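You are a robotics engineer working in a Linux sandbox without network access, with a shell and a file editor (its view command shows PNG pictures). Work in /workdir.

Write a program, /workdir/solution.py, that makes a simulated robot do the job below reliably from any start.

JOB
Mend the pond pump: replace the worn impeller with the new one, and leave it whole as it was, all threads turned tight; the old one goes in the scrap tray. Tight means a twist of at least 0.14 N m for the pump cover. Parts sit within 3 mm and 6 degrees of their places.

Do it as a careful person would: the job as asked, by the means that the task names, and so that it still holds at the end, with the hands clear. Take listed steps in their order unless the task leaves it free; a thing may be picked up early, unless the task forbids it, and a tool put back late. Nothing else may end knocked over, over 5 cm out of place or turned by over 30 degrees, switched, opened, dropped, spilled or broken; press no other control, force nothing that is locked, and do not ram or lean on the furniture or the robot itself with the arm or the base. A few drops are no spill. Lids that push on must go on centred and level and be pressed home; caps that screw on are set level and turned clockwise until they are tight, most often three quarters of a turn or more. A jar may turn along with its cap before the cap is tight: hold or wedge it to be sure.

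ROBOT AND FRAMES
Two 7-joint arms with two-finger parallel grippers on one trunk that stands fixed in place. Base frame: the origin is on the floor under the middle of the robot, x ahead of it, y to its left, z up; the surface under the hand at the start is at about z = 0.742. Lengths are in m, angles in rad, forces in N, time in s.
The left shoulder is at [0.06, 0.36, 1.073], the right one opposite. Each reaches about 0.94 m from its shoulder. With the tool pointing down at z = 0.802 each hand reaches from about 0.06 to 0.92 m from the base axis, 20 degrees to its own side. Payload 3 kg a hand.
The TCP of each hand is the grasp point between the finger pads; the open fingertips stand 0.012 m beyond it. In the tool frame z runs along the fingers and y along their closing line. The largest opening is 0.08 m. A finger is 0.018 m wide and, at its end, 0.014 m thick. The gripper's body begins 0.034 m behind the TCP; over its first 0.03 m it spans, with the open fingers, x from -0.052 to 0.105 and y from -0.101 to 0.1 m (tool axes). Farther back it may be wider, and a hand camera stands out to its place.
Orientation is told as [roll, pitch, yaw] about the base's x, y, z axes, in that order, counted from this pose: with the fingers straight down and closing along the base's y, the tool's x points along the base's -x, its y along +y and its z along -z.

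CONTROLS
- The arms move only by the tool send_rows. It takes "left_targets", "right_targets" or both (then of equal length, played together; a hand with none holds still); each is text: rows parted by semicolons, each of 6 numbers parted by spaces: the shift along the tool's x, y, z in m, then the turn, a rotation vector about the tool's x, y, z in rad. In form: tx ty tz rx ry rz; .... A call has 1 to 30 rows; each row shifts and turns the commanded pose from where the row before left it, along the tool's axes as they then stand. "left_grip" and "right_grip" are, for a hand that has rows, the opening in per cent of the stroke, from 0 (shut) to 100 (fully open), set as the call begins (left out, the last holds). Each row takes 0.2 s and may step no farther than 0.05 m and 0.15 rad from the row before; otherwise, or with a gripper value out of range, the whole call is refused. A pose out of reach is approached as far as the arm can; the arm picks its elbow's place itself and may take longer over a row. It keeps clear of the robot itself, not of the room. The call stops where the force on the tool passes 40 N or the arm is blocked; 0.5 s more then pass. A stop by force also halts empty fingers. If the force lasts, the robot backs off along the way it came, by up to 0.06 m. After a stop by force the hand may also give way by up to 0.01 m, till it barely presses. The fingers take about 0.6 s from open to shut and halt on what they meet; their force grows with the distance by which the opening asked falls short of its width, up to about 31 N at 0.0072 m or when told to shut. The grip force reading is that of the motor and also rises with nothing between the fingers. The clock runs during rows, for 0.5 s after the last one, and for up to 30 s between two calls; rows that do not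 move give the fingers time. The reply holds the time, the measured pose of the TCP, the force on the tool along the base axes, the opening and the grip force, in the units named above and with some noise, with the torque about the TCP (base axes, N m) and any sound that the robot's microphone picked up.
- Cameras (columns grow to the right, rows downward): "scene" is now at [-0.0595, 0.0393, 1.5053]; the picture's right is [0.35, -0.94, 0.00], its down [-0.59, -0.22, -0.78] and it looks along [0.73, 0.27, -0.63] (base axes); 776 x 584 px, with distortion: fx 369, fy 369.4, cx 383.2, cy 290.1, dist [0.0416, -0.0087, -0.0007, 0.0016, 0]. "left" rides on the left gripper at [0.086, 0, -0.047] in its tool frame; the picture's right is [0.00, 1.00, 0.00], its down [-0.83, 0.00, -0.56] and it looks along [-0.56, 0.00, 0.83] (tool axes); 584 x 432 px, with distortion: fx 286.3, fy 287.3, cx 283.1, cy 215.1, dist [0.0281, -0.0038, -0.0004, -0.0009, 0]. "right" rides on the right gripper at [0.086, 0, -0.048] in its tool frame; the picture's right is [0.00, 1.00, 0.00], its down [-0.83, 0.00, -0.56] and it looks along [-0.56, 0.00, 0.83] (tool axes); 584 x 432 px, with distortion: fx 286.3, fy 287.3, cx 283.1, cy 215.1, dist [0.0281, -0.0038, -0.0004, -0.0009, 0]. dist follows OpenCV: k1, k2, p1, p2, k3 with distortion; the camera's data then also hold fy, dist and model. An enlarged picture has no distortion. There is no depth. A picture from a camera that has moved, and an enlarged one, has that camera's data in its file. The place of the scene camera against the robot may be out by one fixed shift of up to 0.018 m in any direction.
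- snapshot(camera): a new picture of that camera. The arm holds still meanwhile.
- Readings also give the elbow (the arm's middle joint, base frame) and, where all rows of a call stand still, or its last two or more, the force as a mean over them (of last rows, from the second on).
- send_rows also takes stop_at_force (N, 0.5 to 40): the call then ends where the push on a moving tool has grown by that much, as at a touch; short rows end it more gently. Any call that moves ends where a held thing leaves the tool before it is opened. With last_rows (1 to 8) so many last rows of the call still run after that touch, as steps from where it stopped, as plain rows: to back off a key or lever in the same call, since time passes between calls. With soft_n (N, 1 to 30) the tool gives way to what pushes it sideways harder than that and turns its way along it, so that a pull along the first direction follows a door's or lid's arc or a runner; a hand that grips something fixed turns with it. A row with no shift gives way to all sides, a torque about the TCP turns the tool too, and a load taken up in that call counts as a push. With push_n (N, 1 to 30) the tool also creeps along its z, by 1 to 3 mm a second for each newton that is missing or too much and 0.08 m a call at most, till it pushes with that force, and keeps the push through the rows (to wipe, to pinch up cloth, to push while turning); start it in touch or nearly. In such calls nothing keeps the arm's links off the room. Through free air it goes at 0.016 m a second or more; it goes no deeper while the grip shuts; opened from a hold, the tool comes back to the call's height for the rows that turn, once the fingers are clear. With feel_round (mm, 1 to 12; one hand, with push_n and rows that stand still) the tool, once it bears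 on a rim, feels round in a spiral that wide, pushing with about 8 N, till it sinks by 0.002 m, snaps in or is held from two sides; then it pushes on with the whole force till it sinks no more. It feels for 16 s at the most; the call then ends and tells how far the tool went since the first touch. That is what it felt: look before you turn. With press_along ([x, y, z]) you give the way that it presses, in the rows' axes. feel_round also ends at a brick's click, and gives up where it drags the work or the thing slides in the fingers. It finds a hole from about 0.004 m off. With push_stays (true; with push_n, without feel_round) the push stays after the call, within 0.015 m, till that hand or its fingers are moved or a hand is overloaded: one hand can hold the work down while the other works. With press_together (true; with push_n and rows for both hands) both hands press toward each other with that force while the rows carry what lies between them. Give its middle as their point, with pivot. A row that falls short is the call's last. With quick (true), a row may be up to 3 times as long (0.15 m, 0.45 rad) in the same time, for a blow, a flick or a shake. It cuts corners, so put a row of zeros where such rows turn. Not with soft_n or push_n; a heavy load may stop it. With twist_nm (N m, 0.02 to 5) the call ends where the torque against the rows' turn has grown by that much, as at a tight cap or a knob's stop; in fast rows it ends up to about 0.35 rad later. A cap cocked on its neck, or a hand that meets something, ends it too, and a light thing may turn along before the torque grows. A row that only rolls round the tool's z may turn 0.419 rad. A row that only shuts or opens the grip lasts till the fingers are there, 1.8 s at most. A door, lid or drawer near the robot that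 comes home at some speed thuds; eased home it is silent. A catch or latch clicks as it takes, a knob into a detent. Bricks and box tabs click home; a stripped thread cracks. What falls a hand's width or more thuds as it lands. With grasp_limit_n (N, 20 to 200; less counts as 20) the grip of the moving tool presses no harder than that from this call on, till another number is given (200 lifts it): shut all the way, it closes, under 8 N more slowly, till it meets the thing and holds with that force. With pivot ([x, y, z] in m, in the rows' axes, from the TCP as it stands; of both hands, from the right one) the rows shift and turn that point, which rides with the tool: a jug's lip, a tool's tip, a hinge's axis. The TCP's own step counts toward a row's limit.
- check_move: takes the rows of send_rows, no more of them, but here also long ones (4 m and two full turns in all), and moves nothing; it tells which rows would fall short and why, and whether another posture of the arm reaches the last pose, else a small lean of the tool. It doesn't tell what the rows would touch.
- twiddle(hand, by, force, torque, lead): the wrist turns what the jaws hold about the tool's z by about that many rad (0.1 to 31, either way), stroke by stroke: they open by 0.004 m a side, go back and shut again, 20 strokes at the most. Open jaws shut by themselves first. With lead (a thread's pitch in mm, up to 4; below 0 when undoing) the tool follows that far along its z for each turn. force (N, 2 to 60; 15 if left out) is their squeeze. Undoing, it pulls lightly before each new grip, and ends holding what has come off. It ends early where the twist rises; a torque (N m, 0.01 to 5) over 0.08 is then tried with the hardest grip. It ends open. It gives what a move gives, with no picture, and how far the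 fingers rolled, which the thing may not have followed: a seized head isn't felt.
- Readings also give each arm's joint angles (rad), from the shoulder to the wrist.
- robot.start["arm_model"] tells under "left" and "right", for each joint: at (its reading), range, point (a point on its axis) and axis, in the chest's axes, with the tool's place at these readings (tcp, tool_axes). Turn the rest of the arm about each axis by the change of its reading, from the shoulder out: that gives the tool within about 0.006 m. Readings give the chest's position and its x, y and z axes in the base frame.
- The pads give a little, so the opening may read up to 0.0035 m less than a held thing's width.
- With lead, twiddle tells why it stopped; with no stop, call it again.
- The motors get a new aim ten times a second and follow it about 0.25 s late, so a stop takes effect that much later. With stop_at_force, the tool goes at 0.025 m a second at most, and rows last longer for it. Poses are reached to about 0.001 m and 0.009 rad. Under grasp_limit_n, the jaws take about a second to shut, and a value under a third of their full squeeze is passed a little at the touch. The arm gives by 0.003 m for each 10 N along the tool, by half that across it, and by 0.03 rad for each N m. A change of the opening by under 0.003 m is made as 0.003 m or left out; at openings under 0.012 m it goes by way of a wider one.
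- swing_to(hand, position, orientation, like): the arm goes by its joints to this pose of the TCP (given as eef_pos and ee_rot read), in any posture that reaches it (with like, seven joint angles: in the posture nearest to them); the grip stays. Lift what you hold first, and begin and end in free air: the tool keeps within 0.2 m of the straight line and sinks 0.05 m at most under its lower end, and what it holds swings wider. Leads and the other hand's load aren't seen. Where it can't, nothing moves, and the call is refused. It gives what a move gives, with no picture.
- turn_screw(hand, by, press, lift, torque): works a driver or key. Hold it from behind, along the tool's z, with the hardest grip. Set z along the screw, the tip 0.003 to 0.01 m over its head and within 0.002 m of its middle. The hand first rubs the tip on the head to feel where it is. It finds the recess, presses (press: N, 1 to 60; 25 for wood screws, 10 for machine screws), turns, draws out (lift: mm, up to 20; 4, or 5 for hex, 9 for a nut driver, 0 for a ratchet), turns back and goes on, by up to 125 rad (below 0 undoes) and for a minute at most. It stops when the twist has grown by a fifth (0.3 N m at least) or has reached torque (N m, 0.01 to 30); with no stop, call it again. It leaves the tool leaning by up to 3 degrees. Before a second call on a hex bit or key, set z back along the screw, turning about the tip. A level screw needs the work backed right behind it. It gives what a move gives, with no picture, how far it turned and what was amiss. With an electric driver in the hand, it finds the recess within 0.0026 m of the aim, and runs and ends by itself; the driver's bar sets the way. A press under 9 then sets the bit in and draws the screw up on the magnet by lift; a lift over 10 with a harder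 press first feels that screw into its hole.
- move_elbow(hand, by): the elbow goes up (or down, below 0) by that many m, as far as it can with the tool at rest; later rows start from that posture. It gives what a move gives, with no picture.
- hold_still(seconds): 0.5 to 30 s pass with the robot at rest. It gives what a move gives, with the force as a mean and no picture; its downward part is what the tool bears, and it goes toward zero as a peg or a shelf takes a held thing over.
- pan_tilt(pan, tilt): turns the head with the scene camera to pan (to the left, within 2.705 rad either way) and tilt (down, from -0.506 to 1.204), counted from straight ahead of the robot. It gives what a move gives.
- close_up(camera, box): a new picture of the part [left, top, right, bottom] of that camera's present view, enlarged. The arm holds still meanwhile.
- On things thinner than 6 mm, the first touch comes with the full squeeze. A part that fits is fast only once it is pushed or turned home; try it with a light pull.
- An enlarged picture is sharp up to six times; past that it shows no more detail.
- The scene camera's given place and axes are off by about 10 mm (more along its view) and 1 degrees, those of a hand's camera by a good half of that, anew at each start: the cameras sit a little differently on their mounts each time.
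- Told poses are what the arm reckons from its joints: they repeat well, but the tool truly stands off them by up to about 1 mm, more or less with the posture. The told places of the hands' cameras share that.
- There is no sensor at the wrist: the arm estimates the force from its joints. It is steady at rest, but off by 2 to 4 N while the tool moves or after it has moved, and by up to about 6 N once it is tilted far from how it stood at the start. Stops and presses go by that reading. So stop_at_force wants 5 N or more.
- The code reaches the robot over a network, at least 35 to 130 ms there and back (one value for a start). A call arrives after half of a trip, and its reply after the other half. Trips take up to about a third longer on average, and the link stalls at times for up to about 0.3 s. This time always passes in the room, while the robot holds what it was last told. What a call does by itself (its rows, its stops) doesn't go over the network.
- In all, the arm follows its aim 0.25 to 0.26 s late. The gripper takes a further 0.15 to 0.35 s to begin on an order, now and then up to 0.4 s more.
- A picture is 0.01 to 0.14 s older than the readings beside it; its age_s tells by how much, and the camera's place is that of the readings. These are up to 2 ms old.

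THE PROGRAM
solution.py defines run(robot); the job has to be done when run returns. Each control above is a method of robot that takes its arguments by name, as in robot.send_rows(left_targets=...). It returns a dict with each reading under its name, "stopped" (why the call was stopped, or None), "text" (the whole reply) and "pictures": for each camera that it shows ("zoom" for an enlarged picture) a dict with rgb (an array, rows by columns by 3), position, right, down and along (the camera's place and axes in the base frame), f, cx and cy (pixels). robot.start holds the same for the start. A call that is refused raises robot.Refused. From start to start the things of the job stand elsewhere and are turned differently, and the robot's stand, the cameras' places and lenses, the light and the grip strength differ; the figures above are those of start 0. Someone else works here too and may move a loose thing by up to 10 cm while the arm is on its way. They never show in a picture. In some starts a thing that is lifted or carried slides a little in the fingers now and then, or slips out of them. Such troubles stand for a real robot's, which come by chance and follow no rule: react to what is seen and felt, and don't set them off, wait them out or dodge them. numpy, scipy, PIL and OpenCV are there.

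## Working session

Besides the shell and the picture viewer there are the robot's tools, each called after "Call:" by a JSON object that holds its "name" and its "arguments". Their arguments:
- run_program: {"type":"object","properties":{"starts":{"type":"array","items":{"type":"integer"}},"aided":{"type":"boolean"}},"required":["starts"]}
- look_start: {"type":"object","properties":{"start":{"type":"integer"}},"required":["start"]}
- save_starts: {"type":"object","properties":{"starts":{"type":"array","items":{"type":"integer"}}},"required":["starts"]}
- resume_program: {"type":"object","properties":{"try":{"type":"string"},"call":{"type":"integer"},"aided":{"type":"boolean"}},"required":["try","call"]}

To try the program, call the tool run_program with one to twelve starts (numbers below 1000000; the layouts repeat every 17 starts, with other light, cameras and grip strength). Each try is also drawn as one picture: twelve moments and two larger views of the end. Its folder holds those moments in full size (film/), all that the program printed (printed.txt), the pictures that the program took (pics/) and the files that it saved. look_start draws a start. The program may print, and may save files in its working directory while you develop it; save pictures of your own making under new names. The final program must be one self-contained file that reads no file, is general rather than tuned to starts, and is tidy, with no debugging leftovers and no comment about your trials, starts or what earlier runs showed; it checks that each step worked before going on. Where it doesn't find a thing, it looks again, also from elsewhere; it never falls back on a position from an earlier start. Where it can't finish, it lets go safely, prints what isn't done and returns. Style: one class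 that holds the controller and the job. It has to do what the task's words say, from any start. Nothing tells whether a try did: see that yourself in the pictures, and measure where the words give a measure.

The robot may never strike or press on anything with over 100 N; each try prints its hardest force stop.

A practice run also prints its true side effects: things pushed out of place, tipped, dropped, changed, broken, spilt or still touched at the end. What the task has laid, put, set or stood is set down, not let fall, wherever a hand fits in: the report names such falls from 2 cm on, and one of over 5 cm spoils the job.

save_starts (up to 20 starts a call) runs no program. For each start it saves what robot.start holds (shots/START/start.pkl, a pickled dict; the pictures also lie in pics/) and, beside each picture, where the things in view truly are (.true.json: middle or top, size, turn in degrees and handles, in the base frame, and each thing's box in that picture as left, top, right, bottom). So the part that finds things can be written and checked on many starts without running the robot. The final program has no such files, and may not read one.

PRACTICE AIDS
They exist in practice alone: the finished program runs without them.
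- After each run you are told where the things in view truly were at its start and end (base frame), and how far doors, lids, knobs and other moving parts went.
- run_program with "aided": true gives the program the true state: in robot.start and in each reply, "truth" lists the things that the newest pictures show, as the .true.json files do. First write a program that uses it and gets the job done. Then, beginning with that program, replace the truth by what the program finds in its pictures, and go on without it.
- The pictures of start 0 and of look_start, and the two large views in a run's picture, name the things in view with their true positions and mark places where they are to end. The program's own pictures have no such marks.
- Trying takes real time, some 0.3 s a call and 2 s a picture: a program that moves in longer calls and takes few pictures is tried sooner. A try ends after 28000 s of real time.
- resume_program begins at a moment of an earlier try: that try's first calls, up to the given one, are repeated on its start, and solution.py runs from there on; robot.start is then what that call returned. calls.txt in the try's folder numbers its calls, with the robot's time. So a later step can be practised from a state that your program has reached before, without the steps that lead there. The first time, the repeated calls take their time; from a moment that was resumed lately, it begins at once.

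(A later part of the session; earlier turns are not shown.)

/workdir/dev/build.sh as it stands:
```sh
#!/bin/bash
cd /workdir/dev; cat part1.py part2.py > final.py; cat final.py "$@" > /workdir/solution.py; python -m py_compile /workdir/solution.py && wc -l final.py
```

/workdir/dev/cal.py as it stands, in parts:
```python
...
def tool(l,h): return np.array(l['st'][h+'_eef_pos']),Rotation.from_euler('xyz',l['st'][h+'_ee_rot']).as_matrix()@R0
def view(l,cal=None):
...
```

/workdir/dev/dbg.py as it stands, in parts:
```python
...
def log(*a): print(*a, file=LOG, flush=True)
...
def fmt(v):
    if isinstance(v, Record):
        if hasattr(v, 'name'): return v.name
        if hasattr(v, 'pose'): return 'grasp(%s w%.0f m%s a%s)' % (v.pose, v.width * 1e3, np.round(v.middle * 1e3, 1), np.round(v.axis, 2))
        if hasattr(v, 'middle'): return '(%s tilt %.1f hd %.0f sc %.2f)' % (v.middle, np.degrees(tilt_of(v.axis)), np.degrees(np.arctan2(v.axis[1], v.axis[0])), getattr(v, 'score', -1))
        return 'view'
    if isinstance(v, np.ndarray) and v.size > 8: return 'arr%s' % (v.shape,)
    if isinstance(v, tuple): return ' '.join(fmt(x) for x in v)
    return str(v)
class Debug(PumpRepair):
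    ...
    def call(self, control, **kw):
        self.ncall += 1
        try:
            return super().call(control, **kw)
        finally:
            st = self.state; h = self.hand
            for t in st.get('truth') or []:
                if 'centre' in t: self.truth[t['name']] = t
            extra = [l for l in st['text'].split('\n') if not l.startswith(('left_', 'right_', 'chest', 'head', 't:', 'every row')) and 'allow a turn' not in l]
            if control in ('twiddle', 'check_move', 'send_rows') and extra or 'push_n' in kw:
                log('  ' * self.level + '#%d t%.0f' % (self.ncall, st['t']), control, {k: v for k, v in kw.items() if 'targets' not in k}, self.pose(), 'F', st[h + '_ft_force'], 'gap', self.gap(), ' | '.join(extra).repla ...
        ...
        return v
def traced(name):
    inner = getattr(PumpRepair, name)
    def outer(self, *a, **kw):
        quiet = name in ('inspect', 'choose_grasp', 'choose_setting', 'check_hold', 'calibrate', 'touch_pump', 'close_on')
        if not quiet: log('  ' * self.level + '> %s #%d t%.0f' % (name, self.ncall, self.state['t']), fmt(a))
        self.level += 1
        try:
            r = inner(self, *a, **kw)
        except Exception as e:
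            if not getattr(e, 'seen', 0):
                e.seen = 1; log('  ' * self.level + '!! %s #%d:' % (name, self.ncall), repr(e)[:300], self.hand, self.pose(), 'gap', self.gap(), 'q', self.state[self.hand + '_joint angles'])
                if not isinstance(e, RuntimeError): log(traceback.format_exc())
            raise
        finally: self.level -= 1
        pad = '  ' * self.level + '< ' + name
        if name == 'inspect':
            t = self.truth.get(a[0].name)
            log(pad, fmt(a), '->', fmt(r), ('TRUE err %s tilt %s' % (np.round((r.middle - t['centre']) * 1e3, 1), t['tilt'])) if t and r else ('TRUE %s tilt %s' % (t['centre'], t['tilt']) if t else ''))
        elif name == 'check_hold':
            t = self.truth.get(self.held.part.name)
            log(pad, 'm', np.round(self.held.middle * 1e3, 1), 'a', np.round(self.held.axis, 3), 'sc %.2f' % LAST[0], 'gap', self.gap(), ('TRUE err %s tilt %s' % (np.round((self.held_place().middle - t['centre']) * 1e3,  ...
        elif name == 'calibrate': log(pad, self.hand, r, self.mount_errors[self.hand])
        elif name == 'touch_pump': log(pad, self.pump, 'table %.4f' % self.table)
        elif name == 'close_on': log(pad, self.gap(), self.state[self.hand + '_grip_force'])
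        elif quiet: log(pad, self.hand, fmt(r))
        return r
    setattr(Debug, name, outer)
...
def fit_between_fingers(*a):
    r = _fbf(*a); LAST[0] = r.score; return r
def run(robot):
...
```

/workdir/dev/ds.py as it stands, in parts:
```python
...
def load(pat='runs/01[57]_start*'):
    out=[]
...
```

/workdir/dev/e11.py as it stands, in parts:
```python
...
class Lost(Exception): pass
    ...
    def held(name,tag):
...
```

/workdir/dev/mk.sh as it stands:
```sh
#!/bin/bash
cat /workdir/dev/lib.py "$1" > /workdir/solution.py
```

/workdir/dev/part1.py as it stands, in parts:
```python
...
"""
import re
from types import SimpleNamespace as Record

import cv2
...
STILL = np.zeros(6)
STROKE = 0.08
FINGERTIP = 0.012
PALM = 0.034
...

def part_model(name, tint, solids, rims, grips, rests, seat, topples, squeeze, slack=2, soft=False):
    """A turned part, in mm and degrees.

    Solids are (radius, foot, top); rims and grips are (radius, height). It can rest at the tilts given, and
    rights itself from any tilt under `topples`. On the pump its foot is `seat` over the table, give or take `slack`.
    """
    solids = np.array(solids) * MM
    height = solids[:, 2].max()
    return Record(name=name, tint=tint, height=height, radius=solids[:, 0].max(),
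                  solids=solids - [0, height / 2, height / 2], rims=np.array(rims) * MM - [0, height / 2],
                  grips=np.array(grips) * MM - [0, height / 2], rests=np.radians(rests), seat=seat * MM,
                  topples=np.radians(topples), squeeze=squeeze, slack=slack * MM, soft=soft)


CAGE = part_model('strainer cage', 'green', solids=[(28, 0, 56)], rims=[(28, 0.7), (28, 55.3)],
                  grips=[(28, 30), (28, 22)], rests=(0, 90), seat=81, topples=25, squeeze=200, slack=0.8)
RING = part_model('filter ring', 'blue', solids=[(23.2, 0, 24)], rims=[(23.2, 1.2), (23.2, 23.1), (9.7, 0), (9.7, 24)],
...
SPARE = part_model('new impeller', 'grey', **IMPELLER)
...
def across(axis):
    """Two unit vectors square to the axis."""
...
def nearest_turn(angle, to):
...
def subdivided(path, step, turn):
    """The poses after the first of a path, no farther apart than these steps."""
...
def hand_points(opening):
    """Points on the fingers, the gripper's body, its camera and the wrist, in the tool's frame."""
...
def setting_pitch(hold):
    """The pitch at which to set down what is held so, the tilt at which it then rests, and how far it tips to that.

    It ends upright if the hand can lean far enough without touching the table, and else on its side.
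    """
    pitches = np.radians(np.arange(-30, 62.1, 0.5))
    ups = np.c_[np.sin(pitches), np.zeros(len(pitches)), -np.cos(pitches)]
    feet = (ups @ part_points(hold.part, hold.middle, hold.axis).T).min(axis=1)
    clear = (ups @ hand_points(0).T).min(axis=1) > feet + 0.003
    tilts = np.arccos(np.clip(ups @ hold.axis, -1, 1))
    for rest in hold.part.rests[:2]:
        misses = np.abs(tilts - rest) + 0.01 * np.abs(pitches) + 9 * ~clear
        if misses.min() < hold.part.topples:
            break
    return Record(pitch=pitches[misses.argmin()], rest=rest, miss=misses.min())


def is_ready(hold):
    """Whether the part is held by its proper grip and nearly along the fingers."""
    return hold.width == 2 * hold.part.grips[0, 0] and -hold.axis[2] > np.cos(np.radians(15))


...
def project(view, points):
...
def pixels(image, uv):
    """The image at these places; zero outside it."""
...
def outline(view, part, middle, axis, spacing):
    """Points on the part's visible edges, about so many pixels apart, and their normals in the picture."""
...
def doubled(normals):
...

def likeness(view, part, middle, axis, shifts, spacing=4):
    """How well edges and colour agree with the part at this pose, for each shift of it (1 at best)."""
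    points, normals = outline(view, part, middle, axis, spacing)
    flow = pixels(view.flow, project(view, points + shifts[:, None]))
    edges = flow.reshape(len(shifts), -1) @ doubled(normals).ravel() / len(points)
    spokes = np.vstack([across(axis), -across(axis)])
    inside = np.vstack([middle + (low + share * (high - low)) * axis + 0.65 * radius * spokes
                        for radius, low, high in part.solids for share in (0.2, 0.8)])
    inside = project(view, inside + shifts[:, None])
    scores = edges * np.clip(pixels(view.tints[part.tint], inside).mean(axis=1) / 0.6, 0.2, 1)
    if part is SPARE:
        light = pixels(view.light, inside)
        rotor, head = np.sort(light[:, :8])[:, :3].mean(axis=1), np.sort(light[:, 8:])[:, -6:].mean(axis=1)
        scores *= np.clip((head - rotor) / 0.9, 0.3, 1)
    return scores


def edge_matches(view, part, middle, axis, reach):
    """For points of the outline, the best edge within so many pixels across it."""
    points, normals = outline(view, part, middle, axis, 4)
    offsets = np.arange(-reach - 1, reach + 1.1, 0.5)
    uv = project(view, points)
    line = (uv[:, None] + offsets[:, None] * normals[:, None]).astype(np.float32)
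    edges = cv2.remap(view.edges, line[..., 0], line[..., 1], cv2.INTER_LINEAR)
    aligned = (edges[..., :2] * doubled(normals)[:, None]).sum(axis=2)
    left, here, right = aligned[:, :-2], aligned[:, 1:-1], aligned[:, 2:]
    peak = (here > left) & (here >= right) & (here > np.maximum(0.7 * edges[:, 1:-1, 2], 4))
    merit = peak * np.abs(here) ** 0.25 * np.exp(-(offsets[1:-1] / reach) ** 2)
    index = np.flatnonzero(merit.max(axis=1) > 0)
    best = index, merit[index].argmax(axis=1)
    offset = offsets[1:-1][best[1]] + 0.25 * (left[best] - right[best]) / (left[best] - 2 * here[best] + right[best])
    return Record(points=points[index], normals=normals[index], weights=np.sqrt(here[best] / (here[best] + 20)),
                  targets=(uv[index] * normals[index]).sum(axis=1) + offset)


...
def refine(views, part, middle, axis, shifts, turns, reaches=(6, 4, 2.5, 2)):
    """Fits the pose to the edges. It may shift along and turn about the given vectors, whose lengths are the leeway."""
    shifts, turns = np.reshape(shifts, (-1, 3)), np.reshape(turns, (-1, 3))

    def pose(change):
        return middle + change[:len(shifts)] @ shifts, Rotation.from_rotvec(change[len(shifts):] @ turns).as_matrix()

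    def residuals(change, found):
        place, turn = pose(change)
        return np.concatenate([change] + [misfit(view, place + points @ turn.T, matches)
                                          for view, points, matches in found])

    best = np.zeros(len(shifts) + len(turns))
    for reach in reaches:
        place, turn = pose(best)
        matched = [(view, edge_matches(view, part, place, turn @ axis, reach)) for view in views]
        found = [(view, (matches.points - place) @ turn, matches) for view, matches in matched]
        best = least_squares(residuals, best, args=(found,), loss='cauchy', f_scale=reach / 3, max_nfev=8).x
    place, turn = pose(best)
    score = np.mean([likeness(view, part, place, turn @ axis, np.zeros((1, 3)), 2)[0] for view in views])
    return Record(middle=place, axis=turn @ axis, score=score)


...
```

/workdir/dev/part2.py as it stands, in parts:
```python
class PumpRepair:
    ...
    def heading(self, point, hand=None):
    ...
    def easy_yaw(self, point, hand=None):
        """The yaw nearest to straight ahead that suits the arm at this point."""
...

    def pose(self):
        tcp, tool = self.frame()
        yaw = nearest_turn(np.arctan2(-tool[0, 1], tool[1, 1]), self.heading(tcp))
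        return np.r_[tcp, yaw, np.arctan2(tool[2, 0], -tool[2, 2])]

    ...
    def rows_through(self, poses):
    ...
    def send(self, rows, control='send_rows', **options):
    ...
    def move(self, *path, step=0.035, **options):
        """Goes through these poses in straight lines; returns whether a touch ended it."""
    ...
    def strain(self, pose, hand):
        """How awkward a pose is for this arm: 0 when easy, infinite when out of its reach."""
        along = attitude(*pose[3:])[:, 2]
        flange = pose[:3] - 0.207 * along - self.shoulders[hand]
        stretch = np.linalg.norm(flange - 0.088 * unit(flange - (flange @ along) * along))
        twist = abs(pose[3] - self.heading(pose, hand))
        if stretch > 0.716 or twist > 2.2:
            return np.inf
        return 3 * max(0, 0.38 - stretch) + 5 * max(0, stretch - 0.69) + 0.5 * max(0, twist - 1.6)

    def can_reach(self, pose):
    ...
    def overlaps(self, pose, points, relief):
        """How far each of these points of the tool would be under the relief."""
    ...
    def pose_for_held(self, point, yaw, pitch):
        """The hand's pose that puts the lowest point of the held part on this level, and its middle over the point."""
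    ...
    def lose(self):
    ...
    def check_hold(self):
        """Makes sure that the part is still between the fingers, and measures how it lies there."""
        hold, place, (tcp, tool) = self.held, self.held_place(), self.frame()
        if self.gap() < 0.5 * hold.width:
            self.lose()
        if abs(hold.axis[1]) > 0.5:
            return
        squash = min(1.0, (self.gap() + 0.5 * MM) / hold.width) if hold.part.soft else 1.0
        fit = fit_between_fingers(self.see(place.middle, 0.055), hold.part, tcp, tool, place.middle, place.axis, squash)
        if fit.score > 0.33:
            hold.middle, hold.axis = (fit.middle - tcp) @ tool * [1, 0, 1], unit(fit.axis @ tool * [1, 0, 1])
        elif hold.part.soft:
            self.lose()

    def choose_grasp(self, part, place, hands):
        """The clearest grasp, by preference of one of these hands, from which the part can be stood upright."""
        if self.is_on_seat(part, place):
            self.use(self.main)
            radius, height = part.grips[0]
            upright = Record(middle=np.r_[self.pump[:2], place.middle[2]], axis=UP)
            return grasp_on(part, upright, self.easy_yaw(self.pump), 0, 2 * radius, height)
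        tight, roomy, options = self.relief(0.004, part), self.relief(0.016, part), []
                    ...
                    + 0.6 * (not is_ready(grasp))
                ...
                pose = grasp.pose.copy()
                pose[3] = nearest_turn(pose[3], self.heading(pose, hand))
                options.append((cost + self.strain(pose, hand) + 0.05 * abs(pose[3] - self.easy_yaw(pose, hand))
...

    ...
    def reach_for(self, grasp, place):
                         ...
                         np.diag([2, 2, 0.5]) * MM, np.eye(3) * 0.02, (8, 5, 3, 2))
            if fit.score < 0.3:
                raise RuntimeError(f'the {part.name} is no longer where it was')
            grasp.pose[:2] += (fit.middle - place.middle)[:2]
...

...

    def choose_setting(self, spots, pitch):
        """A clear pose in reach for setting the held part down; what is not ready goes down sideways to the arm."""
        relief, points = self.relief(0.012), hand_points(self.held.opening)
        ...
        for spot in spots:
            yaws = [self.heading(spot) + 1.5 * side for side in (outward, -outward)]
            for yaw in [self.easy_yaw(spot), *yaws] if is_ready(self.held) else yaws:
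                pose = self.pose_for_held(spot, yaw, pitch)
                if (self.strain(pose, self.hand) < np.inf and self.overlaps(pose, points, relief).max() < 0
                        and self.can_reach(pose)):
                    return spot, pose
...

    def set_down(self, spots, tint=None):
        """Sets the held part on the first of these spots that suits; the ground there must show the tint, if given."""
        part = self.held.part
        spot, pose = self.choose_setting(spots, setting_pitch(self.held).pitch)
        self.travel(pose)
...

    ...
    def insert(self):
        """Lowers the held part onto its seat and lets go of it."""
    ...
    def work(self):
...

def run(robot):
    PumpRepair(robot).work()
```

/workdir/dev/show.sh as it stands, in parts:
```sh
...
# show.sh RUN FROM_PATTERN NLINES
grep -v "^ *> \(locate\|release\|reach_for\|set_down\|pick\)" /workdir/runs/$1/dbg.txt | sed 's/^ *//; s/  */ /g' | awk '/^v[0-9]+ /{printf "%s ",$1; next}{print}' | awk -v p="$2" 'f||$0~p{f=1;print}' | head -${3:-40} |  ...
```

View /tmp/m.png

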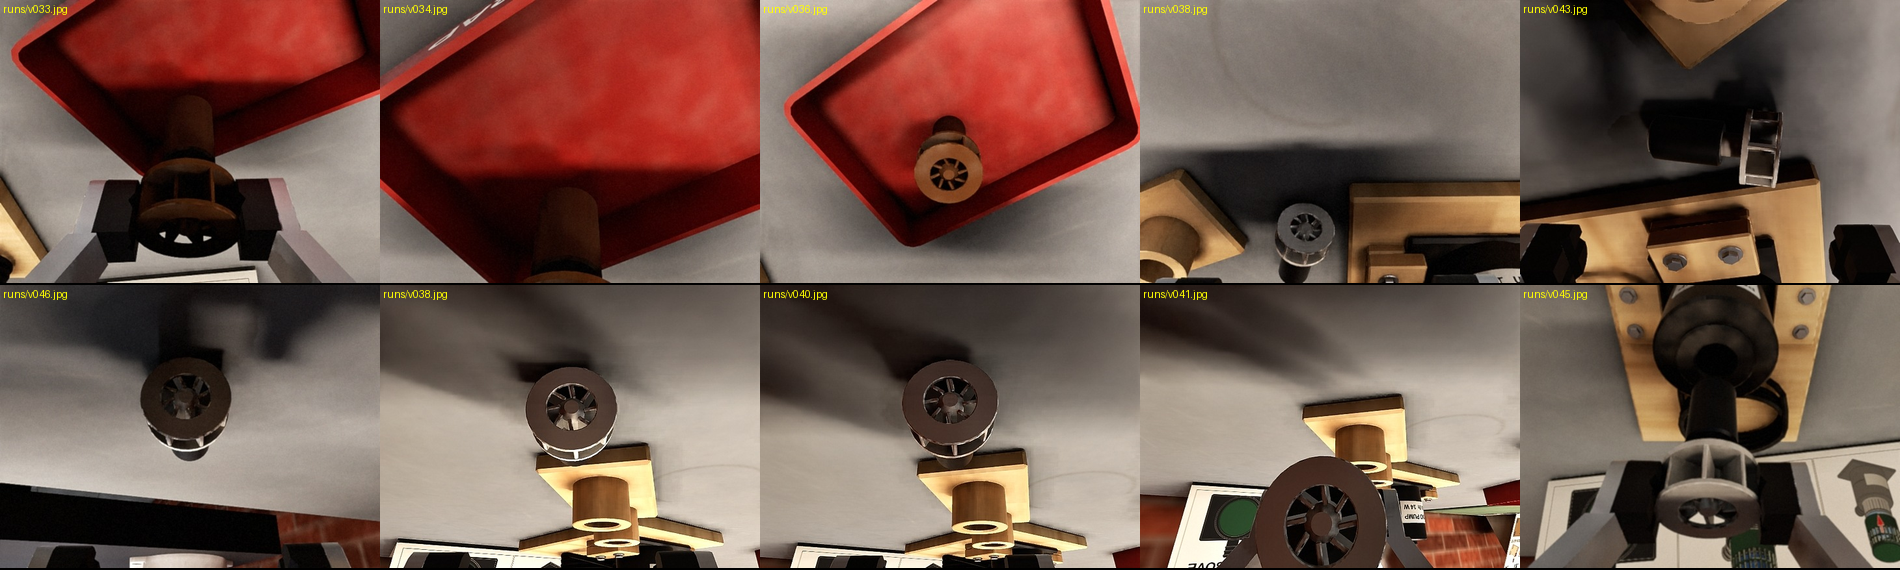

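```bash
cd /workdir/dev && python - <<'E'
s=open('part1.py').read()
a=s.index('def likeness('); b=s.index('def edge_matches')
s=s[:a]+'''def edge_likeness(view, part, middle, axis, shifts, spacing=4):
    """How well the picture's edges agree with the part at this pose, for each shift of it (1 at best)."""
    points, normals = outline(view, part, middle, axis, spacing)
    flow = pixels(view.flow, project(view, points + shifts[:, None]))
    return flow.reshape(len(shifts), -1) @ doubled(normals).ravel() / len(points)


def colour_likeness(view, part, middle, axis, shifts):
    """The same for its colours. The new impeller has a white head on a black rotor."""
    spokes = np.vstack([across(axis), -across(axis)])
    inside = np.vstack([middle + (low + share * (high - low)) * axis + 0.65 * radius * spokes
                        for radius, low, high in part.solids for share in (0.2, 0.8)])
    inside = project(view, inside + shifts[:, None])
    scores = np.clip(pixels(view.tints[part.tint], inside).mean(axis=1) / 0.6, 0.2, 1)
    if part is SPARE:
        light = pixels(view.light, inside)
        rotor, head = np.sort(light[:, :8])[:, :3].mean(axis=1), np.sort(light[:, 8:])[:, -6:].mean(axis=1)
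        scores *= np.clip((head - rotor) / 0.9, 0.3, 1)
    return scores


def likeness(view, part, middle, axis, shifts):
    return edge_likeness(view, part, middle, axis, shifts) * colour_likeness(view, part, middle, axis, shifts)


'''+s[b:]
s=s.replace('''    score = np.mean([likeness(view, part, place, turn @ axis, np.zeros((1, 3)), 2)[0] for view in views])
    return Record(middle=place, axis=turn @ axis, score=score)''','''    edges = np.mean([edge_likeness(view, part, place, turn @ axis, np.zeros((1, 3)), 2) for view in views])
    colours = np.mean([colour_likeness(view, part, place, turn @ axis, np.zeros((1, 3))) for view in views])
    return Record(middle=place, axis=turn @ axis, edges=edges, score=edges * colours)''')
s=s.replace('''        misses = np.abs(tilts - rest) + 0.01 * np.abs(pitches) + 9 * ~clear
        if misses.min() < hold.part.topples:
            break
    return Record(pitch=pitches[misses.argmin()], rest=rest, miss=misses.min())''','''        misses = np.abs(tilts - rest) + 9 * ~clear
        best = np.argmin(misses + 0.2 * np.abs(pitches))
        if misses[best] < hold.part.topples:
            break
    return Record(pitch=pitches[best], rest=rest, miss=misses[best])''')
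s=s.replace("topples=25, squeeze=200, slack=0.8)","topples=25, squeeze=200)").replace("slack=2, soft","slack=2.5, soft")
s=s.replace('''def is_ready(hold):''','''def is_by_ends(hold):
    return abs(hold.axis[1]) > 0.5


def is_ready(hold):''')
open('part1.py','w').write(s)
s=open('part2.py').read()
s=s.replace("if abs(hold.axis[1]) > 0.5:","if is_by_ends(hold):")
s=s.replace("        if fit.score > 0.33:\n","        if (fit.score if hold.part.soft else fit.edges) > 0.33:\n")
s=s.replace("            if fit.score < 0.3:\n                raise RuntimeError(f'the {part.name} is no","            if fit.edges < 0.35:\n                raise RuntimeError(f'the {part.name} is no")
s=s.replace("""            yaws = [self.heading(spot) + 1.5 * side for side in (outward, -outward)]
            for yaw in [self.easy_yaw(spot), *yaws] if is_ready(self.held) else yaws:
""","""            yaws = [self.heading(spot) + 1.5 * side for side in (outward, -outward)]
            if is_ready(self.held) or is_by_ends(self.held):
                yaws.insert(0, self.easy_yaw(spot))
            for yaw in yaws:
""")
s=s.replace("for setting the held part down; what is not ready goes down sideways to the arm.","for setting the held part down. Leaning or lying, it goes down sideways to the arm.")
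open('part2.py','w').write(s)
s=open('dbg.py').read()
s=s.replace("getattr(v, 'score', -1))","getattr(v, 'score', 0))").replace("LAST[0] = r.score","LAST[0] = r.edges")
s=s.replace("def traced(name):","""    def move(self, *path, **kw):
        if self.held and DROPS and len(path) > 3:
            if self.drops is None: self.rng = np.random.default_rng(int(abs(self.robot.start['pictures']['scene']['f']) * 1e4) + SEED); self.drops = 0
            if self.drops < DROPS and self.rng.random() < PDROP:
                self.drops += 1; k = self.rng.integers(0, len(path) - 2)
                if k: super().move(*path[:k], **kw)
                log('### DROP', self.held.part.name, self.pose())
                self.send(self.rows_through(subdivided([self.pose(), *path[k:k + 5]], 0.04, 0.12)[:20]), **{self.hand + '_grip': 100})
                self.lose()
        return super().move(*path, **kw)
DROPS, PDROP, SEED = 0, 0.35, 0
def traced(name):""")
open('dbg.py','w').write(s)
E
./build.sh dbg.py; grep -h "^push t" ../runs/01[57]_*/printed.txt | grep -c snap;  grep -h "^push t" ../runs/01[57]_*/printed.txt | wc -l
```

```text
1174 final.py
9
9
```

Call:
{"name": "run_program", "arguments": {"starts": [0,1,5,6,8,12,13,15], "aided": true}}

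```text
start 0: the program ran to its end; ended at 595 s after 293 calls; force stops 0; side effects: none; picture: runs/021_start0/film.png
truly, at the start (base frame, m): new impeller middle [0.668, -0.037, 0.769], turned 158.0 degrees; filter ring middle [0.77, 0.05, 0.862], turned -90.0 degrees; pump cover middle [0.77, 0.05, 0.847], turned -90.0 degrees; strainer cage middle [0.77, 0.05, 0.851], turned -90.0 degrees; scrap tray top [0.651, 0.285, 0.746], turned -60.0 degrees; scrap tray middle [0.651, 0.285, 0.757], turned -60.0 degrees; spares holder middle [0.755, -0.159, 0.76], turned -65.0 degrees
truly, at the end (base frame, m): new impeller middle [0.77, 0.05, 0.818], turned 159.0 degrees; filter ring middle [0.769, 0.05, 0.862], turned -98.0 degrees; pump cover middle [0.77, 0.05, 0.847], turned 13.0 degrees; strainer cage middle [0.77, 0.05, 0.851], turned -91.0 degrees; worn impeller middle [0.664, 0.276, 0.773], turned -90.0 degrees; scrap tray top [0.651, 0.285, 0.746], turned -60.0 degrees
The pump is mended.

start 1: the program ran to its end; ended at 465 s after 2274 calls; force stops 0; side effects: pp cover is still touched; picture: runs/021_start1/film.png
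truly, at the start (base frame, m): new impeller middle [0.816, -0.241, 0.769], turned 70.0 degrees; filter ring middle [0.77, -0.1, 0.862], turned -90.0 degrees; pump cover middle [0.77, -0.1, 0.847], turned -90.0 degrees; strainer cage middle [0.77, -0.1, 0.851], turned -90.0 degrees; scrap tray top [0.674, 0.157, 0.746], turned -72.0 degrees; spares holder middle [0.667, -0.293, 0.76], turned -67.0 degrees; scrap tray middle [0.674, 0.157, 0.757], turned -72.0 degrees
truly, at the end (base frame, m): new impeller middle [0.816, -0.241, 0.769], turned 70.0 degrees; filter ring middle [0.503, 0.013, 0.754], turned -90.0 degrees; pump cover middle [0.77, -0.099, 0.885], turned 140.0 degrees; strainer cage middle [0.576, -0.108, 0.77], turned -90.0 degrees; worn impeller middle [0.77, -0.1, 0.818], turned -90.0 degrees; scrap tray top [0.674, 0.157, 0.746], turned -72.0 degrees; spares holder middle [0.667, -0.293, 0.76], turned -67.0 degrees; pond pump leaflet middle [1.062, -0.015, 0.875], turned -103.0 degrees; scrap tray middle [0.674, 0.157, 0.757], turned -72.0 degrees
Trouble: there is no place to set the pump cover down
Trouble: there is no place to set the pump cover down
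Trouble: there is no place to set the pump cover down
Trouble: there is no place to set the pump cover down
Trouble: there is no place to set the pump cover down
Trouble: there is no place to set the pump cover down
Trouble: there is no place to set the pump cover down
Trouble: there is no place to set the pump cover down
Trouble: there is no place to set the pump cover down
Trouble: there is no place to set the pump cover down
Trouble: there is no place to set the pump cover down
Trouble: there is no place to set the pump cover down
Trouble: there is no place to set the pump cover down
Trouble: there is no place to set the pump cover down
Trouble: there is no place to set the pump cover down
Trouble: there is no place to set the pump cover down
Trouble: there is no place to set the pump cover down
Trouble: there is no place to set the pump cover down
Not done: unscrew the pump cover, put the worn impeller in the scrap tray, fit the new impeller, screw the pump cover tight, fit the filter ring, press the strainer cage home, get the hands clear

start 5: the program ran to its end; ended at 589 s after 2292 calls; force stops 0; side effects: pp cover is still touched; picture: runs/021_start5/film.png
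truly, at the start (base frame, m): new impeller middle [0.538, -0.364, 0.769], turned 7.0 degrees; filter ring middle [0.67, -0.15, 0.862], turned -90.0 degrees; pump cover middle [0.67, -0.15, 0.847], turned -90.0 degrees; strainer cage middle [0.67, -0.15, 0.851], turned -90.0 degrees; scrap tray top [0.723, 0.023, 0.746], turned -67.0 degrees; scrap tray middle [0.723, 0.023, 0.757], turned -67.0 degrees; spares holder middle [0.585, -0.377, 0.76], turned -116.0 degrees; pond pump leaflet middle [0.977, -0.07, 0.875], turned -100.0 degrees
truly, at the end (base frame, m): new impeller middle [0.538, -0.364, 0.769], turned 7.0 degrees; filter ring middle [0.528, 0.036, 0.754], turned -90.0 degrees; pump cover middle [0.669, -0.15, 0.883], turned 150.0 degrees; strainer cage middle [0.48, -0.108, 0.77], turned -90.0 degrees; worn impeller middle [0.67, -0.15, 0.818], turned -90.0 degrees; scrap tray top [0.723, 0.023, 0.746], turned -67.0 degrees; scrap tray middle [0.723, 0.023, 0.757], turned -67.0 degrees; spares holder middle [0.585, -0.377, 0.76], turned -116.0 degrees; pond pump leaflet middle [0.977, -0.07, 0.875], turned -100.0 degrees
Trouble: there is no place to set the pump cover down
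Trouble: there is no place to set the pump cover down
Trouble: there is no place to set the pump cover down
Trouble: there is no place to set the pump cover down
Trouble: there is no place to set the pump cover down
Trouble: there is no place to set the pump cover down
Trouble: there is no place to set the pump cover down
Trouble: there is no place to set the pump cover down
Trouble: there is no place to set the pump cover down
Trouble: there is no place to set the pump cover down
Trouble: there is no place to set the pump cover down
Trouble: there is no place to set the pump cover down
Trouble: there is no place to set the pump cover down
Trouble: there is no place to set the pump cover down
Trouble: there is no place to set the pump cover down
Trouble: there is no place to set the pump cover down
Trouble: there is no place to set the pump cover down
Trouble: there is no place to set the pump cover down
Not done: unscrew the pump cover, put the worn impeller in the scrap tray, fit the new impeller, screw the pump cover tight, fit the filter ring, press the strainer cage home, get the hands clear

start 6: the program ran to its end; ended at 564 s after 2331 calls; force stops 0; side effects: pp cover is still touched; picture: runs/021_start6/film.png
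truly, at the start (base frame, m): new impeller middle [0.823, -0.146, 0.769], turned -33.0 degrees; filter ring middle [0.77, 0.0, 0.862], turned -90.0 degrees; pump cover middle [0.77, 0.0, 0.847], turned -90.0 degrees; strainer cage middle [0.77, 0.0, 0.851], turned -90.0 degrees; scrap tray top [0.84, 0.198, 0.746], turned -112.0 degrees; spares holder middle [0.622, -0.062, 0.76], turned -91.0 degrees; scrap tray middle [0.84, 0.198, 0.757], turned -112.0 degrees
truly, at the end (base frame, m): new impeller middle [0.823, -0.146, 0.769], turned -33.0 degrees; filter ring middle [0.72, -0.228, 0.754], turned -90.0 degrees; pump cover middle [0.77, 0.0, 0.882], turned 140.0 degrees; strainer cage middle [0.577, 0.131, 0.77], turned -90.0 degrees; worn impeller middle [0.77, 0.0, 0.818], turned -90.0 degrees; scrap tray top [0.84, 0.198, 0.746], turned -112.0 degrees; spares holder middle [0.622, -0.062, 0.76], turned -91.0 degrees; scrap tray middle [0.84, 0.198, 0.757], turned -112.0 degrees; pond pump leaflet middle [1.07, 0.014, 0.875], turned -83.0 degrees
Trouble: there is no place to set the pump cover down
Trouble: there is no place to set the pump cover down
Trouble: there is no place to set the pump cover down
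Trouble: there is no place to set the pump cover down
Trouble: there is no place to set the pump cover down
Trouble: there is no place to set the pump cover down
Trouble: there is no place to set the pump cover down
Trouble: there is no place to set the pump cover down
Trouble: there is no place to set the pump cover down
Trouble: there is no place to set the pump cover down
Trouble: there is no place to set the pump cover down
Trouble: there is no place to set the pump cover down
Trouble: there is no place to set the pump cover down
Trouble: there is no place to set the pump cover down
Trouble: there is no place to set the pump cover down
Trouble: there is no place to set the pump cover down
Trouble: there is no place to set the pump cover down
Trouble: there is no place to set the pump cover down
Not done: unscrew the pump cover, put the worn impeller in the scrap tray, fit the new impeller, screw the pump cover tight, fit the filter ring, press the strainer cage home, get the hands clear

start 8: the program ran to its end; ended at 450 s after 2189 calls; force stops 0; side effects: pp cover is still touched; picture: runs/021_start8/film.png
truly, at the start (base frame, m): new impeller middle [0.686, -0.249, 0.769], turned 119.0 degrees; filter ring middle [0.77, -0.05, 0.862], turned -90.0 degrees; pump cover middle [0.77, -0.05, 0.847], turned -90.0 degrees; strainer cage middle [0.77, -0.05, 0.851], turned -90.0 degrees; scrap tray top [0.785, 0.122, 0.746], turned -110.0 degrees; spares holder middle [0.74, -0.266, 0.76], turned -70.0 degrees; scrap tray middle [0.785, 0.122, 0.757], turned -110.0 degrees
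truly, at the end (base frame, m): new impeller middle [0.686, -0.249, 0.769], turned 119.0 degrees; filter ring middle [0.6, 0.084, 0.754], turned -90.0 degrees; pump cover middle [0.77, -0.051, 0.885], turned 140.0 degrees; strainer cage middle [0.576, -0.06, 0.77], turned -90.0 degrees; worn impeller middle [0.77, -0.05, 0.818], turned -90.0 degrees; scrap tray top [0.785, 0.122, 0.746], turned -110.0 degrees; scrap tray middle [0.785, 0.122, 0.757], turned -110.0 degrees; spares holder middle [0.74, -0.266, 0.76], turned -70.0 degrees; pond pump leaflet middle [1.049, -0.022, 0.875], turned -90.0 degrees
Trouble: there is no place to set the pump cover down
Trouble: there is no place to set the pump cover down
Trouble: there is no place to set the pump cover down
Trouble: there is no place to set the pump cover down
Trouble: there is no place to set the pump cover down
Trouble: there is no place to set the pump cover down
Trouble: there is no place to set the pump cover down
Trouble: there is no place to set the pump cover down
Trouble: there is no place to set the pump cover down
Trouble: there is no place to set the pump cover down
Trouble: there is no place to set the pump cover down
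Trouble: there is no place to set the pump cover down
Trouble: there is no place to set the pump cover down
Trouble: there is no place to set the pump cover down
Trouble: there is no place to set the pump cover down
Trouble: there is no place to set the pump cover down
Trouble: there is no place to set the pump cover down
Trouble: there is no place to set the pump cover down
Not done: unscrew the pump cover, put the worn impeller in the scrap tray, fit the new impeller, screw the pump cover tight, fit the filter ring, press the strainer cage home, get the hands clear

start 12: the program ran to its end; ended at 459 s after 2214 calls; force stops 0; side effects: pp cover is still touched; picture: runs/021_start12/film.png
truly, at the start (base frame, m): new impeller middle [0.758, -0.1, 0.769], turned -11.0 degrees; filter ring middle [0.72, 0.0, 0.862], turned -90.0 degrees; pump cover middle [0.72, 0.0, 0.847], turned -90.0 degrees; strainer cage middle [0.72, 0.0, 0.851], turned -90.0 degrees; scrap tray top [0.621, 0.192, 0.746], turned -53.0 degrees; spares holder middle [0.572, -0.072, 0.76], turned -118.0 degrees; scrap tray middle [0.621, 0.192, 0.757], turned -53.0 degrees
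truly, at the end (base frame, m): new impeller middle [0.758, -0.1, 0.769], turned -11.0 degrees; filter ring middle [0.481, 0.085, 0.754], turned -90.0 degrees; pump cover middle [0.72, 0.0, 0.884], turned 150.0 degrees; strainer cage middle [0.721, -0.228, 0.77], turned -90.0 degrees; worn impeller middle [0.72, 0.0, 0.818], turned -90.0 degrees; scrap tray top [0.621, 0.192, 0.746], turned -53.0 degrees; spares holder middle [0.572, -0.072, 0.76], turned -118.0 degrees; scrap tray middle [0.621, 0.192, 0.757], turned -53.0 degrees; pond pump leaflet middle [1.001, 0.008, 0.875], turned -77.0 degrees
Trouble: there is no place to set the pump cover down
Trouble: there is no place to set the pump cover down
Trouble: there is no place to set the pump cover down
Trouble: there is no place to set the pump cover down
Trouble: there is no place to set the pump cover down
Trouble: there is no place to set the pump cover down
Trouble: there is no place to set the pump cover down
Trouble: there is no place to set the pump cover down
Trouble: there is no place to set the pump cover down
Trouble: there is no place to set the pump cover down
Trouble: there is no place to set the pump cover down
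Trouble: there is no place to set the pump cover down
Trouble: there is no place to set the pump cover down
Trouble: there is no place to set the pump cover down
Trouble: there is no place to set the pump cover down
Trouble: there is no place to set the pump cover down
Trouble: there is no place to set the pump cover down
Trouble: there is no place to set the pump cover down
Not done: unscrew the pump cover, put the worn impeller in the scrap tray, fit the new impeller, screw the pump cover tight, fit the filter ring, press the strainer cage home, get the hands clear

start 13: the program ran to its end; ended at 472 s after 2179 calls; force stops 0; side effects: pp cover is still touched; picture: runs/021_start13/film.png
truly, at the start (base frame, m): new impeller middle [0.617, -0.279, 0.769], turned -108.0 degrees; filter ring middle [0.72, -0.05, 0.862], turned -90.0 degrees; pump cover middle [0.72, -0.05, 0.847], turned -90.0 degrees; strainer cage middle [0.72, -0.05, 0.851], turned -90.0 degrees; scrap tray top [0.592, 0.197, 0.746], turned -89.0 degrees; scrap tray middle [0.592, 0.197, 0.757], turned -89.0 degrees; spares holder middle [0.783, -0.238, 0.76], turned -72.0 degrees
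truly, at the end (base frame, m): new impeller middle [0.617, -0.279, 0.769], turned -108.0 degrees; filter ring middle [0.455, 0.06, 0.754], turned -90.0 degrees; pump cover middle [0.72, -0.05, 0.883], turned 150.0 degrees; strainer cage middle [0.527, -0.06, 0.77], turned -90.0 degrees; worn impeller middle [0.72, -0.05, 0.818], turned -90.0 degrees; scrap tray top [0.592, 0.197, 0.746], turned -89.0 degrees; spares holder middle [0.783, -0.238, 0.76], turned -72.0 degrees; pond pump leaflet middle [1.023, -0.072, 0.875], turned -98.0 degrees; scrap tray middle [0.592, 0.197, 0.757], turned -89.0 degrees
Trouble: there is no place to set the pump cover down
Trouble: there is no place to set the pump cover down
Trouble: there is no place to set the pump cover down
Trouble: there is no place to set the pump cover down
Trouble: there is no place to set the pump cover down
Trouble: there is no place to set the pump cover down
Trouble: there is no place to set the pump cover down
Trouble: there is no place to set the pump cover down
Trouble: there is no place to set the pump cover down
Trouble: there is no place to set the pump cover down
Trouble: there is no place to set the pump cover down
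Trouble: there is no place to set the pump cover down
Trouble: there is no place to set the pump cover down
Trouble: there is no place to set the pump cover down
Trouble: there is no place to set the pump cover down
Trouble: there is no place to set the pump cover down
Trouble: there is no place to set the pump cover down
Trouble: there is no place to set the pump cover down
Not done: unscrew the pump cover, put the worn impeller in the scrap tray, fit the new impeller, screw the pump cover tight, fit the filter ring, press the strainer cage home, get the hands clear

start 15: the program ran to its end; ended at 617 s after 2266 calls; force stops 0; side effects: pp cover is still touched; picture: runs/021_start15/film.png
truly, at the start (base frame, m): new impeller middle [0.748, 0.041, 0.769], turned -78.0 degrees; filter ring middle [0.72, -0.05, 0.862], turned -90.0 degrees; pump cover middle [0.72, -0.05, 0.847], turned -90.0 degrees; strainer cage middle [0.72, -0.05, 0.851], turned -90.0 degrees; scrap tray top [0.653, 0.231, 0.746], turned -104.0 degrees; scrap tray middle [0.653, 0.231, 0.757], turned -104.0 degrees; spares holder middle [0.73, -0.217, 0.76], turned -56.0 degrees
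truly, at the end (base frame, m): new impeller middle [0.748, 0.041, 0.769], turned -78.0 degrees; filter ring middle [0.552, -0.204, 0.754], turned -89.0 degrees; pump cover middle [0.72, -0.051, 0.884], turned 151.0 degrees; strainer cage middle [0.528, -0.06, 0.77], turned -90.0 degrees; worn impeller middle [0.72, -0.05, 0.818], turned -90.0 degrees; scrap tray top [0.653, 0.231, 0.746], turned -104.0 degrees; spares holder middle [0.73, -0.217, 0.76], turned -56.0 degrees; pond pump leaflet middle [0.976, -0.167, 0.875], turned -109.0 degrees; scrap tray middle [0.653, 0.231, 0.757], turned -104.0 degrees
Trouble: there is no place to set the pump cover down
Trouble: there is no place to set the pump cover down
Trouble: there is no place to set the pump cover down
Trouble: there is no place to set the pump cover down
Trouble: there is no place to set the pump cover down
Trouble: there is no place to set the pump cover down
Trouble: there is no place to set the pump cover down
Trouble: there is no place to set the pump cover down
Trouble: there is no place to set the pump cover down
Trouble: there is no place to set the pump cover down
Trouble: there is no place to set the pump cover down
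Trouble: there is no place to set the pump cover down
Trouble: there is no place to set the pump cover down
Trouble: there is no place to set the pump cover down
Trouble: there is no place to set the pump cover down
Trouble: there is no place to set the pump cover down
Trouble: there is no place to set the pump cover down
Trouble: there is no place to set the pump cover down
Not done: unscrew the pump cover, put the worn impeller in the scrap tray, fit the new impeller, screw the pump cover tight, fit the filter ring, press the strainer cage home, get the hands clear
```

```bash
cd /workdir; for s in 1 5 12; do grep -A9 "twiddle" runs/021_start$s/dbg.txt | sed 's/^ *//; s/  */ /g' | grep "twiddle\|check_move" | head -3 | cut -c1-330; grep -m1 '!! choose_setting' runs/021_start$s/dbg.txt | cut -c100-300; done; cat dev/mk.sh >/dev/null; python - <<'E'
import pickle
d=pickle.load(open('/workdir/shots/1/start.pkl','rb'))
for h in ('left','right'):
    m=d['arm_model'][h]; print(h,[ (j['at'],j['range']) for j in m['joints']] if 'joints' in m else m)
E
```

```text
#113 t258 twiddle {'hand': 'right', 'by': -14, 'force': 30, 'lead': -2.0} [ 0.7699 -0.0997 0.8496 -2.267 0.003 ] F [-0.6, 1.0, -1.2] gap 0.0475 fingers rolled: -10.297 | strokes: 4 | stopped: it has come off its thread and is still held 
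#118 t263 check_move {} [ 0.77 -0.099 0.8785 -2.267 0.002 ] F [-0.2, -1.8, -1.2] gap 0.0475 right hand would fall short: row 1, 2, 3, 4, 5, 6 (row 1: joint 7 at its end (1 is at the shoulder); short by 0.007 m and 0.052 rad; another posture of the arm reaches the last pose) 
#119 t263 check_move {} [ 0.77 -0.099 0.8785 -2.267 0.002 ] F [-0.2, -1.8, -1.2] gap 0.0475 right hand would fall short: row 2, 3, 4 (row 2: joint 7 at its end (1 is at the shoulder); short by 0.064 m and 0.105 rad; another posture of the arm reaches the last pose) 
0.77   -0.099   0.8785 -2.267   0.002 ] gap 0.0475 q [-0.065, 0.997, 0.654, 1.21, -0.607, 1.121, -3.396]
#113 t260 twiddle {'hand': 'right', 'by': -14, 'force': 30, 'lead': -2.0} [ 0.6698 -0.1495 0.8512 -2.089 -0.003 ] F [-1.5, -1.0, -0.1] gap 0.0474 fingers rolled: -10.472 | strokes: 4 | stopped: it has come off its thread and is still held 
#118 t266 check_move {} [ 0.6698 -0.1498 0.8786 -2.089 0. ] F [-1.7, -0.1, 0.5] gap 0.0474 right hand would fall short: row 1, 2, 3, 4, 5, 6 (row 1: joint 7 at its end (1 is at the shoulder); short by 0.004 m and 0.035 rad; another posture of the arm reaches the last pose) 
#119 t266 check_move {} [ 0.6698 -0.1498 0.8786 -2.089 0. ] F [-1.7, -0.1, 0.5] gap 0.0474 right hand would fall short: row 1, 2, 3 (row 1: joint 7 at its end (1 is at the shoulder); short by 0.008 m and 0.017 rad; another posture of the arm reaches the last pose) 
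0.6698 -0.1498  0.8786 -2.089   0.    ] gap 0.0474 q [-0.401, 0.738, 0.834, 1.803, -0.672, 0.916, -3.459]
#111 t255 twiddle {'hand': 'right', 'by': -14, 'force': 30, 'lead': -2.0} [ 0.7194 -0.0005 0.8506 -2.095 0.003 ] F [-0.2, 0.6, 0.7] gap 0.0471 fingers rolled: -10.472 | strokes: 4 | stopped: it has come off its thread and is still held 
#116 t260 check_move {} [ 0.7199 -0.0002 0.8784 -2.094 0.007 ] F [-0.9, -0.8, 0.8] gap 0.0471 right hand would fall short: row 2, 3, 4, 5, 6 (row 2: joint 7 at its end (1 is at the shoulder); short by 0.051 m and 0.349 rad; another posture of the arm reaches the last pose) 
#117 t260 check_move {} [ 0.7199 -0.0002 0.8784 -2.094 0.007 ] F [-0.9, -0.8, 0.8] gap 0.0471 right hand would fall short: row 3, 4 (row 3: joint 7 at its end (1 is at the shoulder); short by 0.102 m and 0.244 rad; another posture of the arm reaches the last pose) 
0.7199 -0.0002  0.8784 -2.094   0.007 ] gap 0.0471 q [0.038, 1.004, 0.71, 1.236, -0.646, 1.124, -3.405]
left {'at': [0.22148, 0.03787, 0.09146, 1.89892, -0.00419, 1.20515, 0.31416], 'range': [[-2.86234, 2.86234], [-1.72788, 1.72788], [-2.86234, 2.86234], [0.10472, 3.03687], [-2.86234, 2.86234], [-0.57596, 3.12414], [-3.64774, 2.07694]], 'point': [[0.06, 0.36, 0.0], [0.06, 0.36, 0.0], [0.0717, 0.3574, 0.3158], [0.1501, 0.332, 0.3127], [0.5193, 0.2124, 0.2523], [0.5193, 0.2124, 0.2523], [0.603, 0.1852, 0.1453]], 'axis': [[0.0, 0.0, -1.0], [0.2196, 0.9756, 0.0], [-0.037, 0.0083, -0.9993], [0.3077, 0.9515, -0.0035], [-0.8881, 0.2885, 0.3578], [0.3091, 0.951, 0.0004], [0.0001, -0.0005, 1.0]], 'slides': [False, False, False, False, False, False, False], 'tcp': [0.603, 0.1853, 0.0453], 'tool_axes': [[-1.0, 0.0001, 0.0001], [0.0001, 1.0, 0.0005], [-0.0001, 0.0005, -1.0]]}
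right {'at': [0.1138, -0.15254, 0.08692, 2.15827, 0.01484, 1.13569, 0.19426], 'range': [[-2.86234, 2.86234], [-1.72788, 1.72788], [-2.86234, 2.86234], [0.10472, 3.03687], [-2.86234, 2.86234], [-0.57596, 3.12414], [-3.64774, 2.07694]], 'point': [[0.06, -0.36, 0.0], [0.06, -0.36, 0.0], [0.0123, -0.3655, 0.3123], [0.0922, -0.3491, 0.3248], [0.4678, -0.2742, 0.2376], [0.4678, -0.2742, 0.2376], [0.5541, -0.2573, 0.1306]], 'axis': [[0.0, 0.0, 1.0], [-0.1136, 0.9935, 0.0], [-0.151, -0.0173, 0.9884], [-0.1985, 0.98, -0.0132], [0.8897, 0.1745, -0.4218], [-0.1924, 0.9813, 0.0002], [-0.0003, 0.0001, -1.0]], 'slides': [False, False, False, False, False, False, False], 'tcp': [0.5541, -0.2573, 0.0306], 'tool_axes': [[-1.0, 0.0006, 0.0003], [0.0006, 1.0, 0.0001], [-0.0003, 0.0001, -1.0]]}
```

```bash
cd /workdir/dev && python - <<'E'
s=open('part1.py').read()
s=s.replace("STROKE = 0.08\n","INWARD = {'left': -1, 'right': 1}\nSTROKE = 0.08\n")
s=s.replace("import re\n","import re\nfrom itertools import islice\n")
open('part1.py','w').write(s)
s=open('part2.py').read()
s=s.replace("""        yaw = nearest_turn(np.arctan2(-tool[0, 1], tool[1, 1]), self.heading(tcp))
""","""        wrist = -INWARD[self.hand] * self.state[self.hand + '_joint angles'][6]
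        yaw = nearest_turn(np.arctan2(-tool[0, 1], tool[1, 1]), self.heading(tcp) + wrist)
""")
s=s.replace("""    def pose(self):
""","""    def middle_yaw(self, point, hand):
        \"\"\"The yaw at which the wrist is in the middle of its range.\"\"\"
        return self.heading(point, hand) + INWARD[hand] * np.pi / 4

    def pose(self):
""",1)
s=s.replace("""        twist = abs(pose[3] - self.heading(pose, hand))
        if stretch > 0.716 or twist > 2.2:""","""        twist = abs(pose[3] - self.middle_yaw(pose, hand))
        if stretch > 0.716 or twist > 2.8:""").replace("0.5 * max(0, twist - 1.6)","max(0, twist - 2.3)")
s=s.replace("pose[3] = nearest_turn(pose[3], self.heading(pose, hand))","pose[3] = nearest_turn(pose[3], self.middle_yaw(pose, hand))")
a=s.index("    def choose_setting"); b=s.index("    def set_down")
s=s[:a]+'''    def settings(self, spots):
        """Clear poses in reach for setting the held part down. Leaning or lying, it goes down sideways to the arm."""
        relief, points, pitch = self.relief(0.012), hand_points(self.held.opening), setting_pitch(self.held).pitch
        for spot in spots:
            yaws = [self.heading(spot) + 1.5 * side * INWARD[self.hand] for side in (1, -1)]
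            if is_ready(self.held) or is_by_ends(self.held):
                yaws.insert(0, self.easy_yaw(spot))
            for yaw in yaws:
                pose = self.pose_for_held(spot, yaw, pitch)
                if self.strain(pose, self.hand) < np.inf and self.overlaps(pose, points, relief).max() < 0:
                    yield spot, pose

    def choose_setting(self, spots):
        for spot, pose in islice(self.settings(spots), 30):
            if self.can_reach(pose):
                return spot, pose
        raise RuntimeError(f'there is no place to set the {self.held.part.name} down')

'''+s[b:]
s=s.replace("self.choose_setting(spots, setting_pitch(self.held).pitch)","self.choose_setting(spots)")
open('part2.py','w').write(s)
s=open('dbg.py').read()
s=s.replace("def run(robot):\n    d = Debug(robot); t0 = time.process_time()\n    d.work();","""_print = print
def print(*a, **kw):
    if 'file' in kw or not str(a[0]).startswith('Trouble'): _print(*a, **kw)
    else: TROUBLES.append(str(a[1])[:40])
TROUBLES = []
def run(robot):
    d = Debug(robot); t0 = time.process_time()
    d.work(); _print(len(TROUBLES), 'troubles', sorted(set(TROUBLES))[:4]);""")
s=s.replace("        self.ncall += 1\n","        self.ncall += 1\n        if self.ncall > 1100: raise SystemExit('too many calls')\n")
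open('dbg.py','w').write(s)
E
./build.sh dbg.py
```

```text
1184 final.py
```

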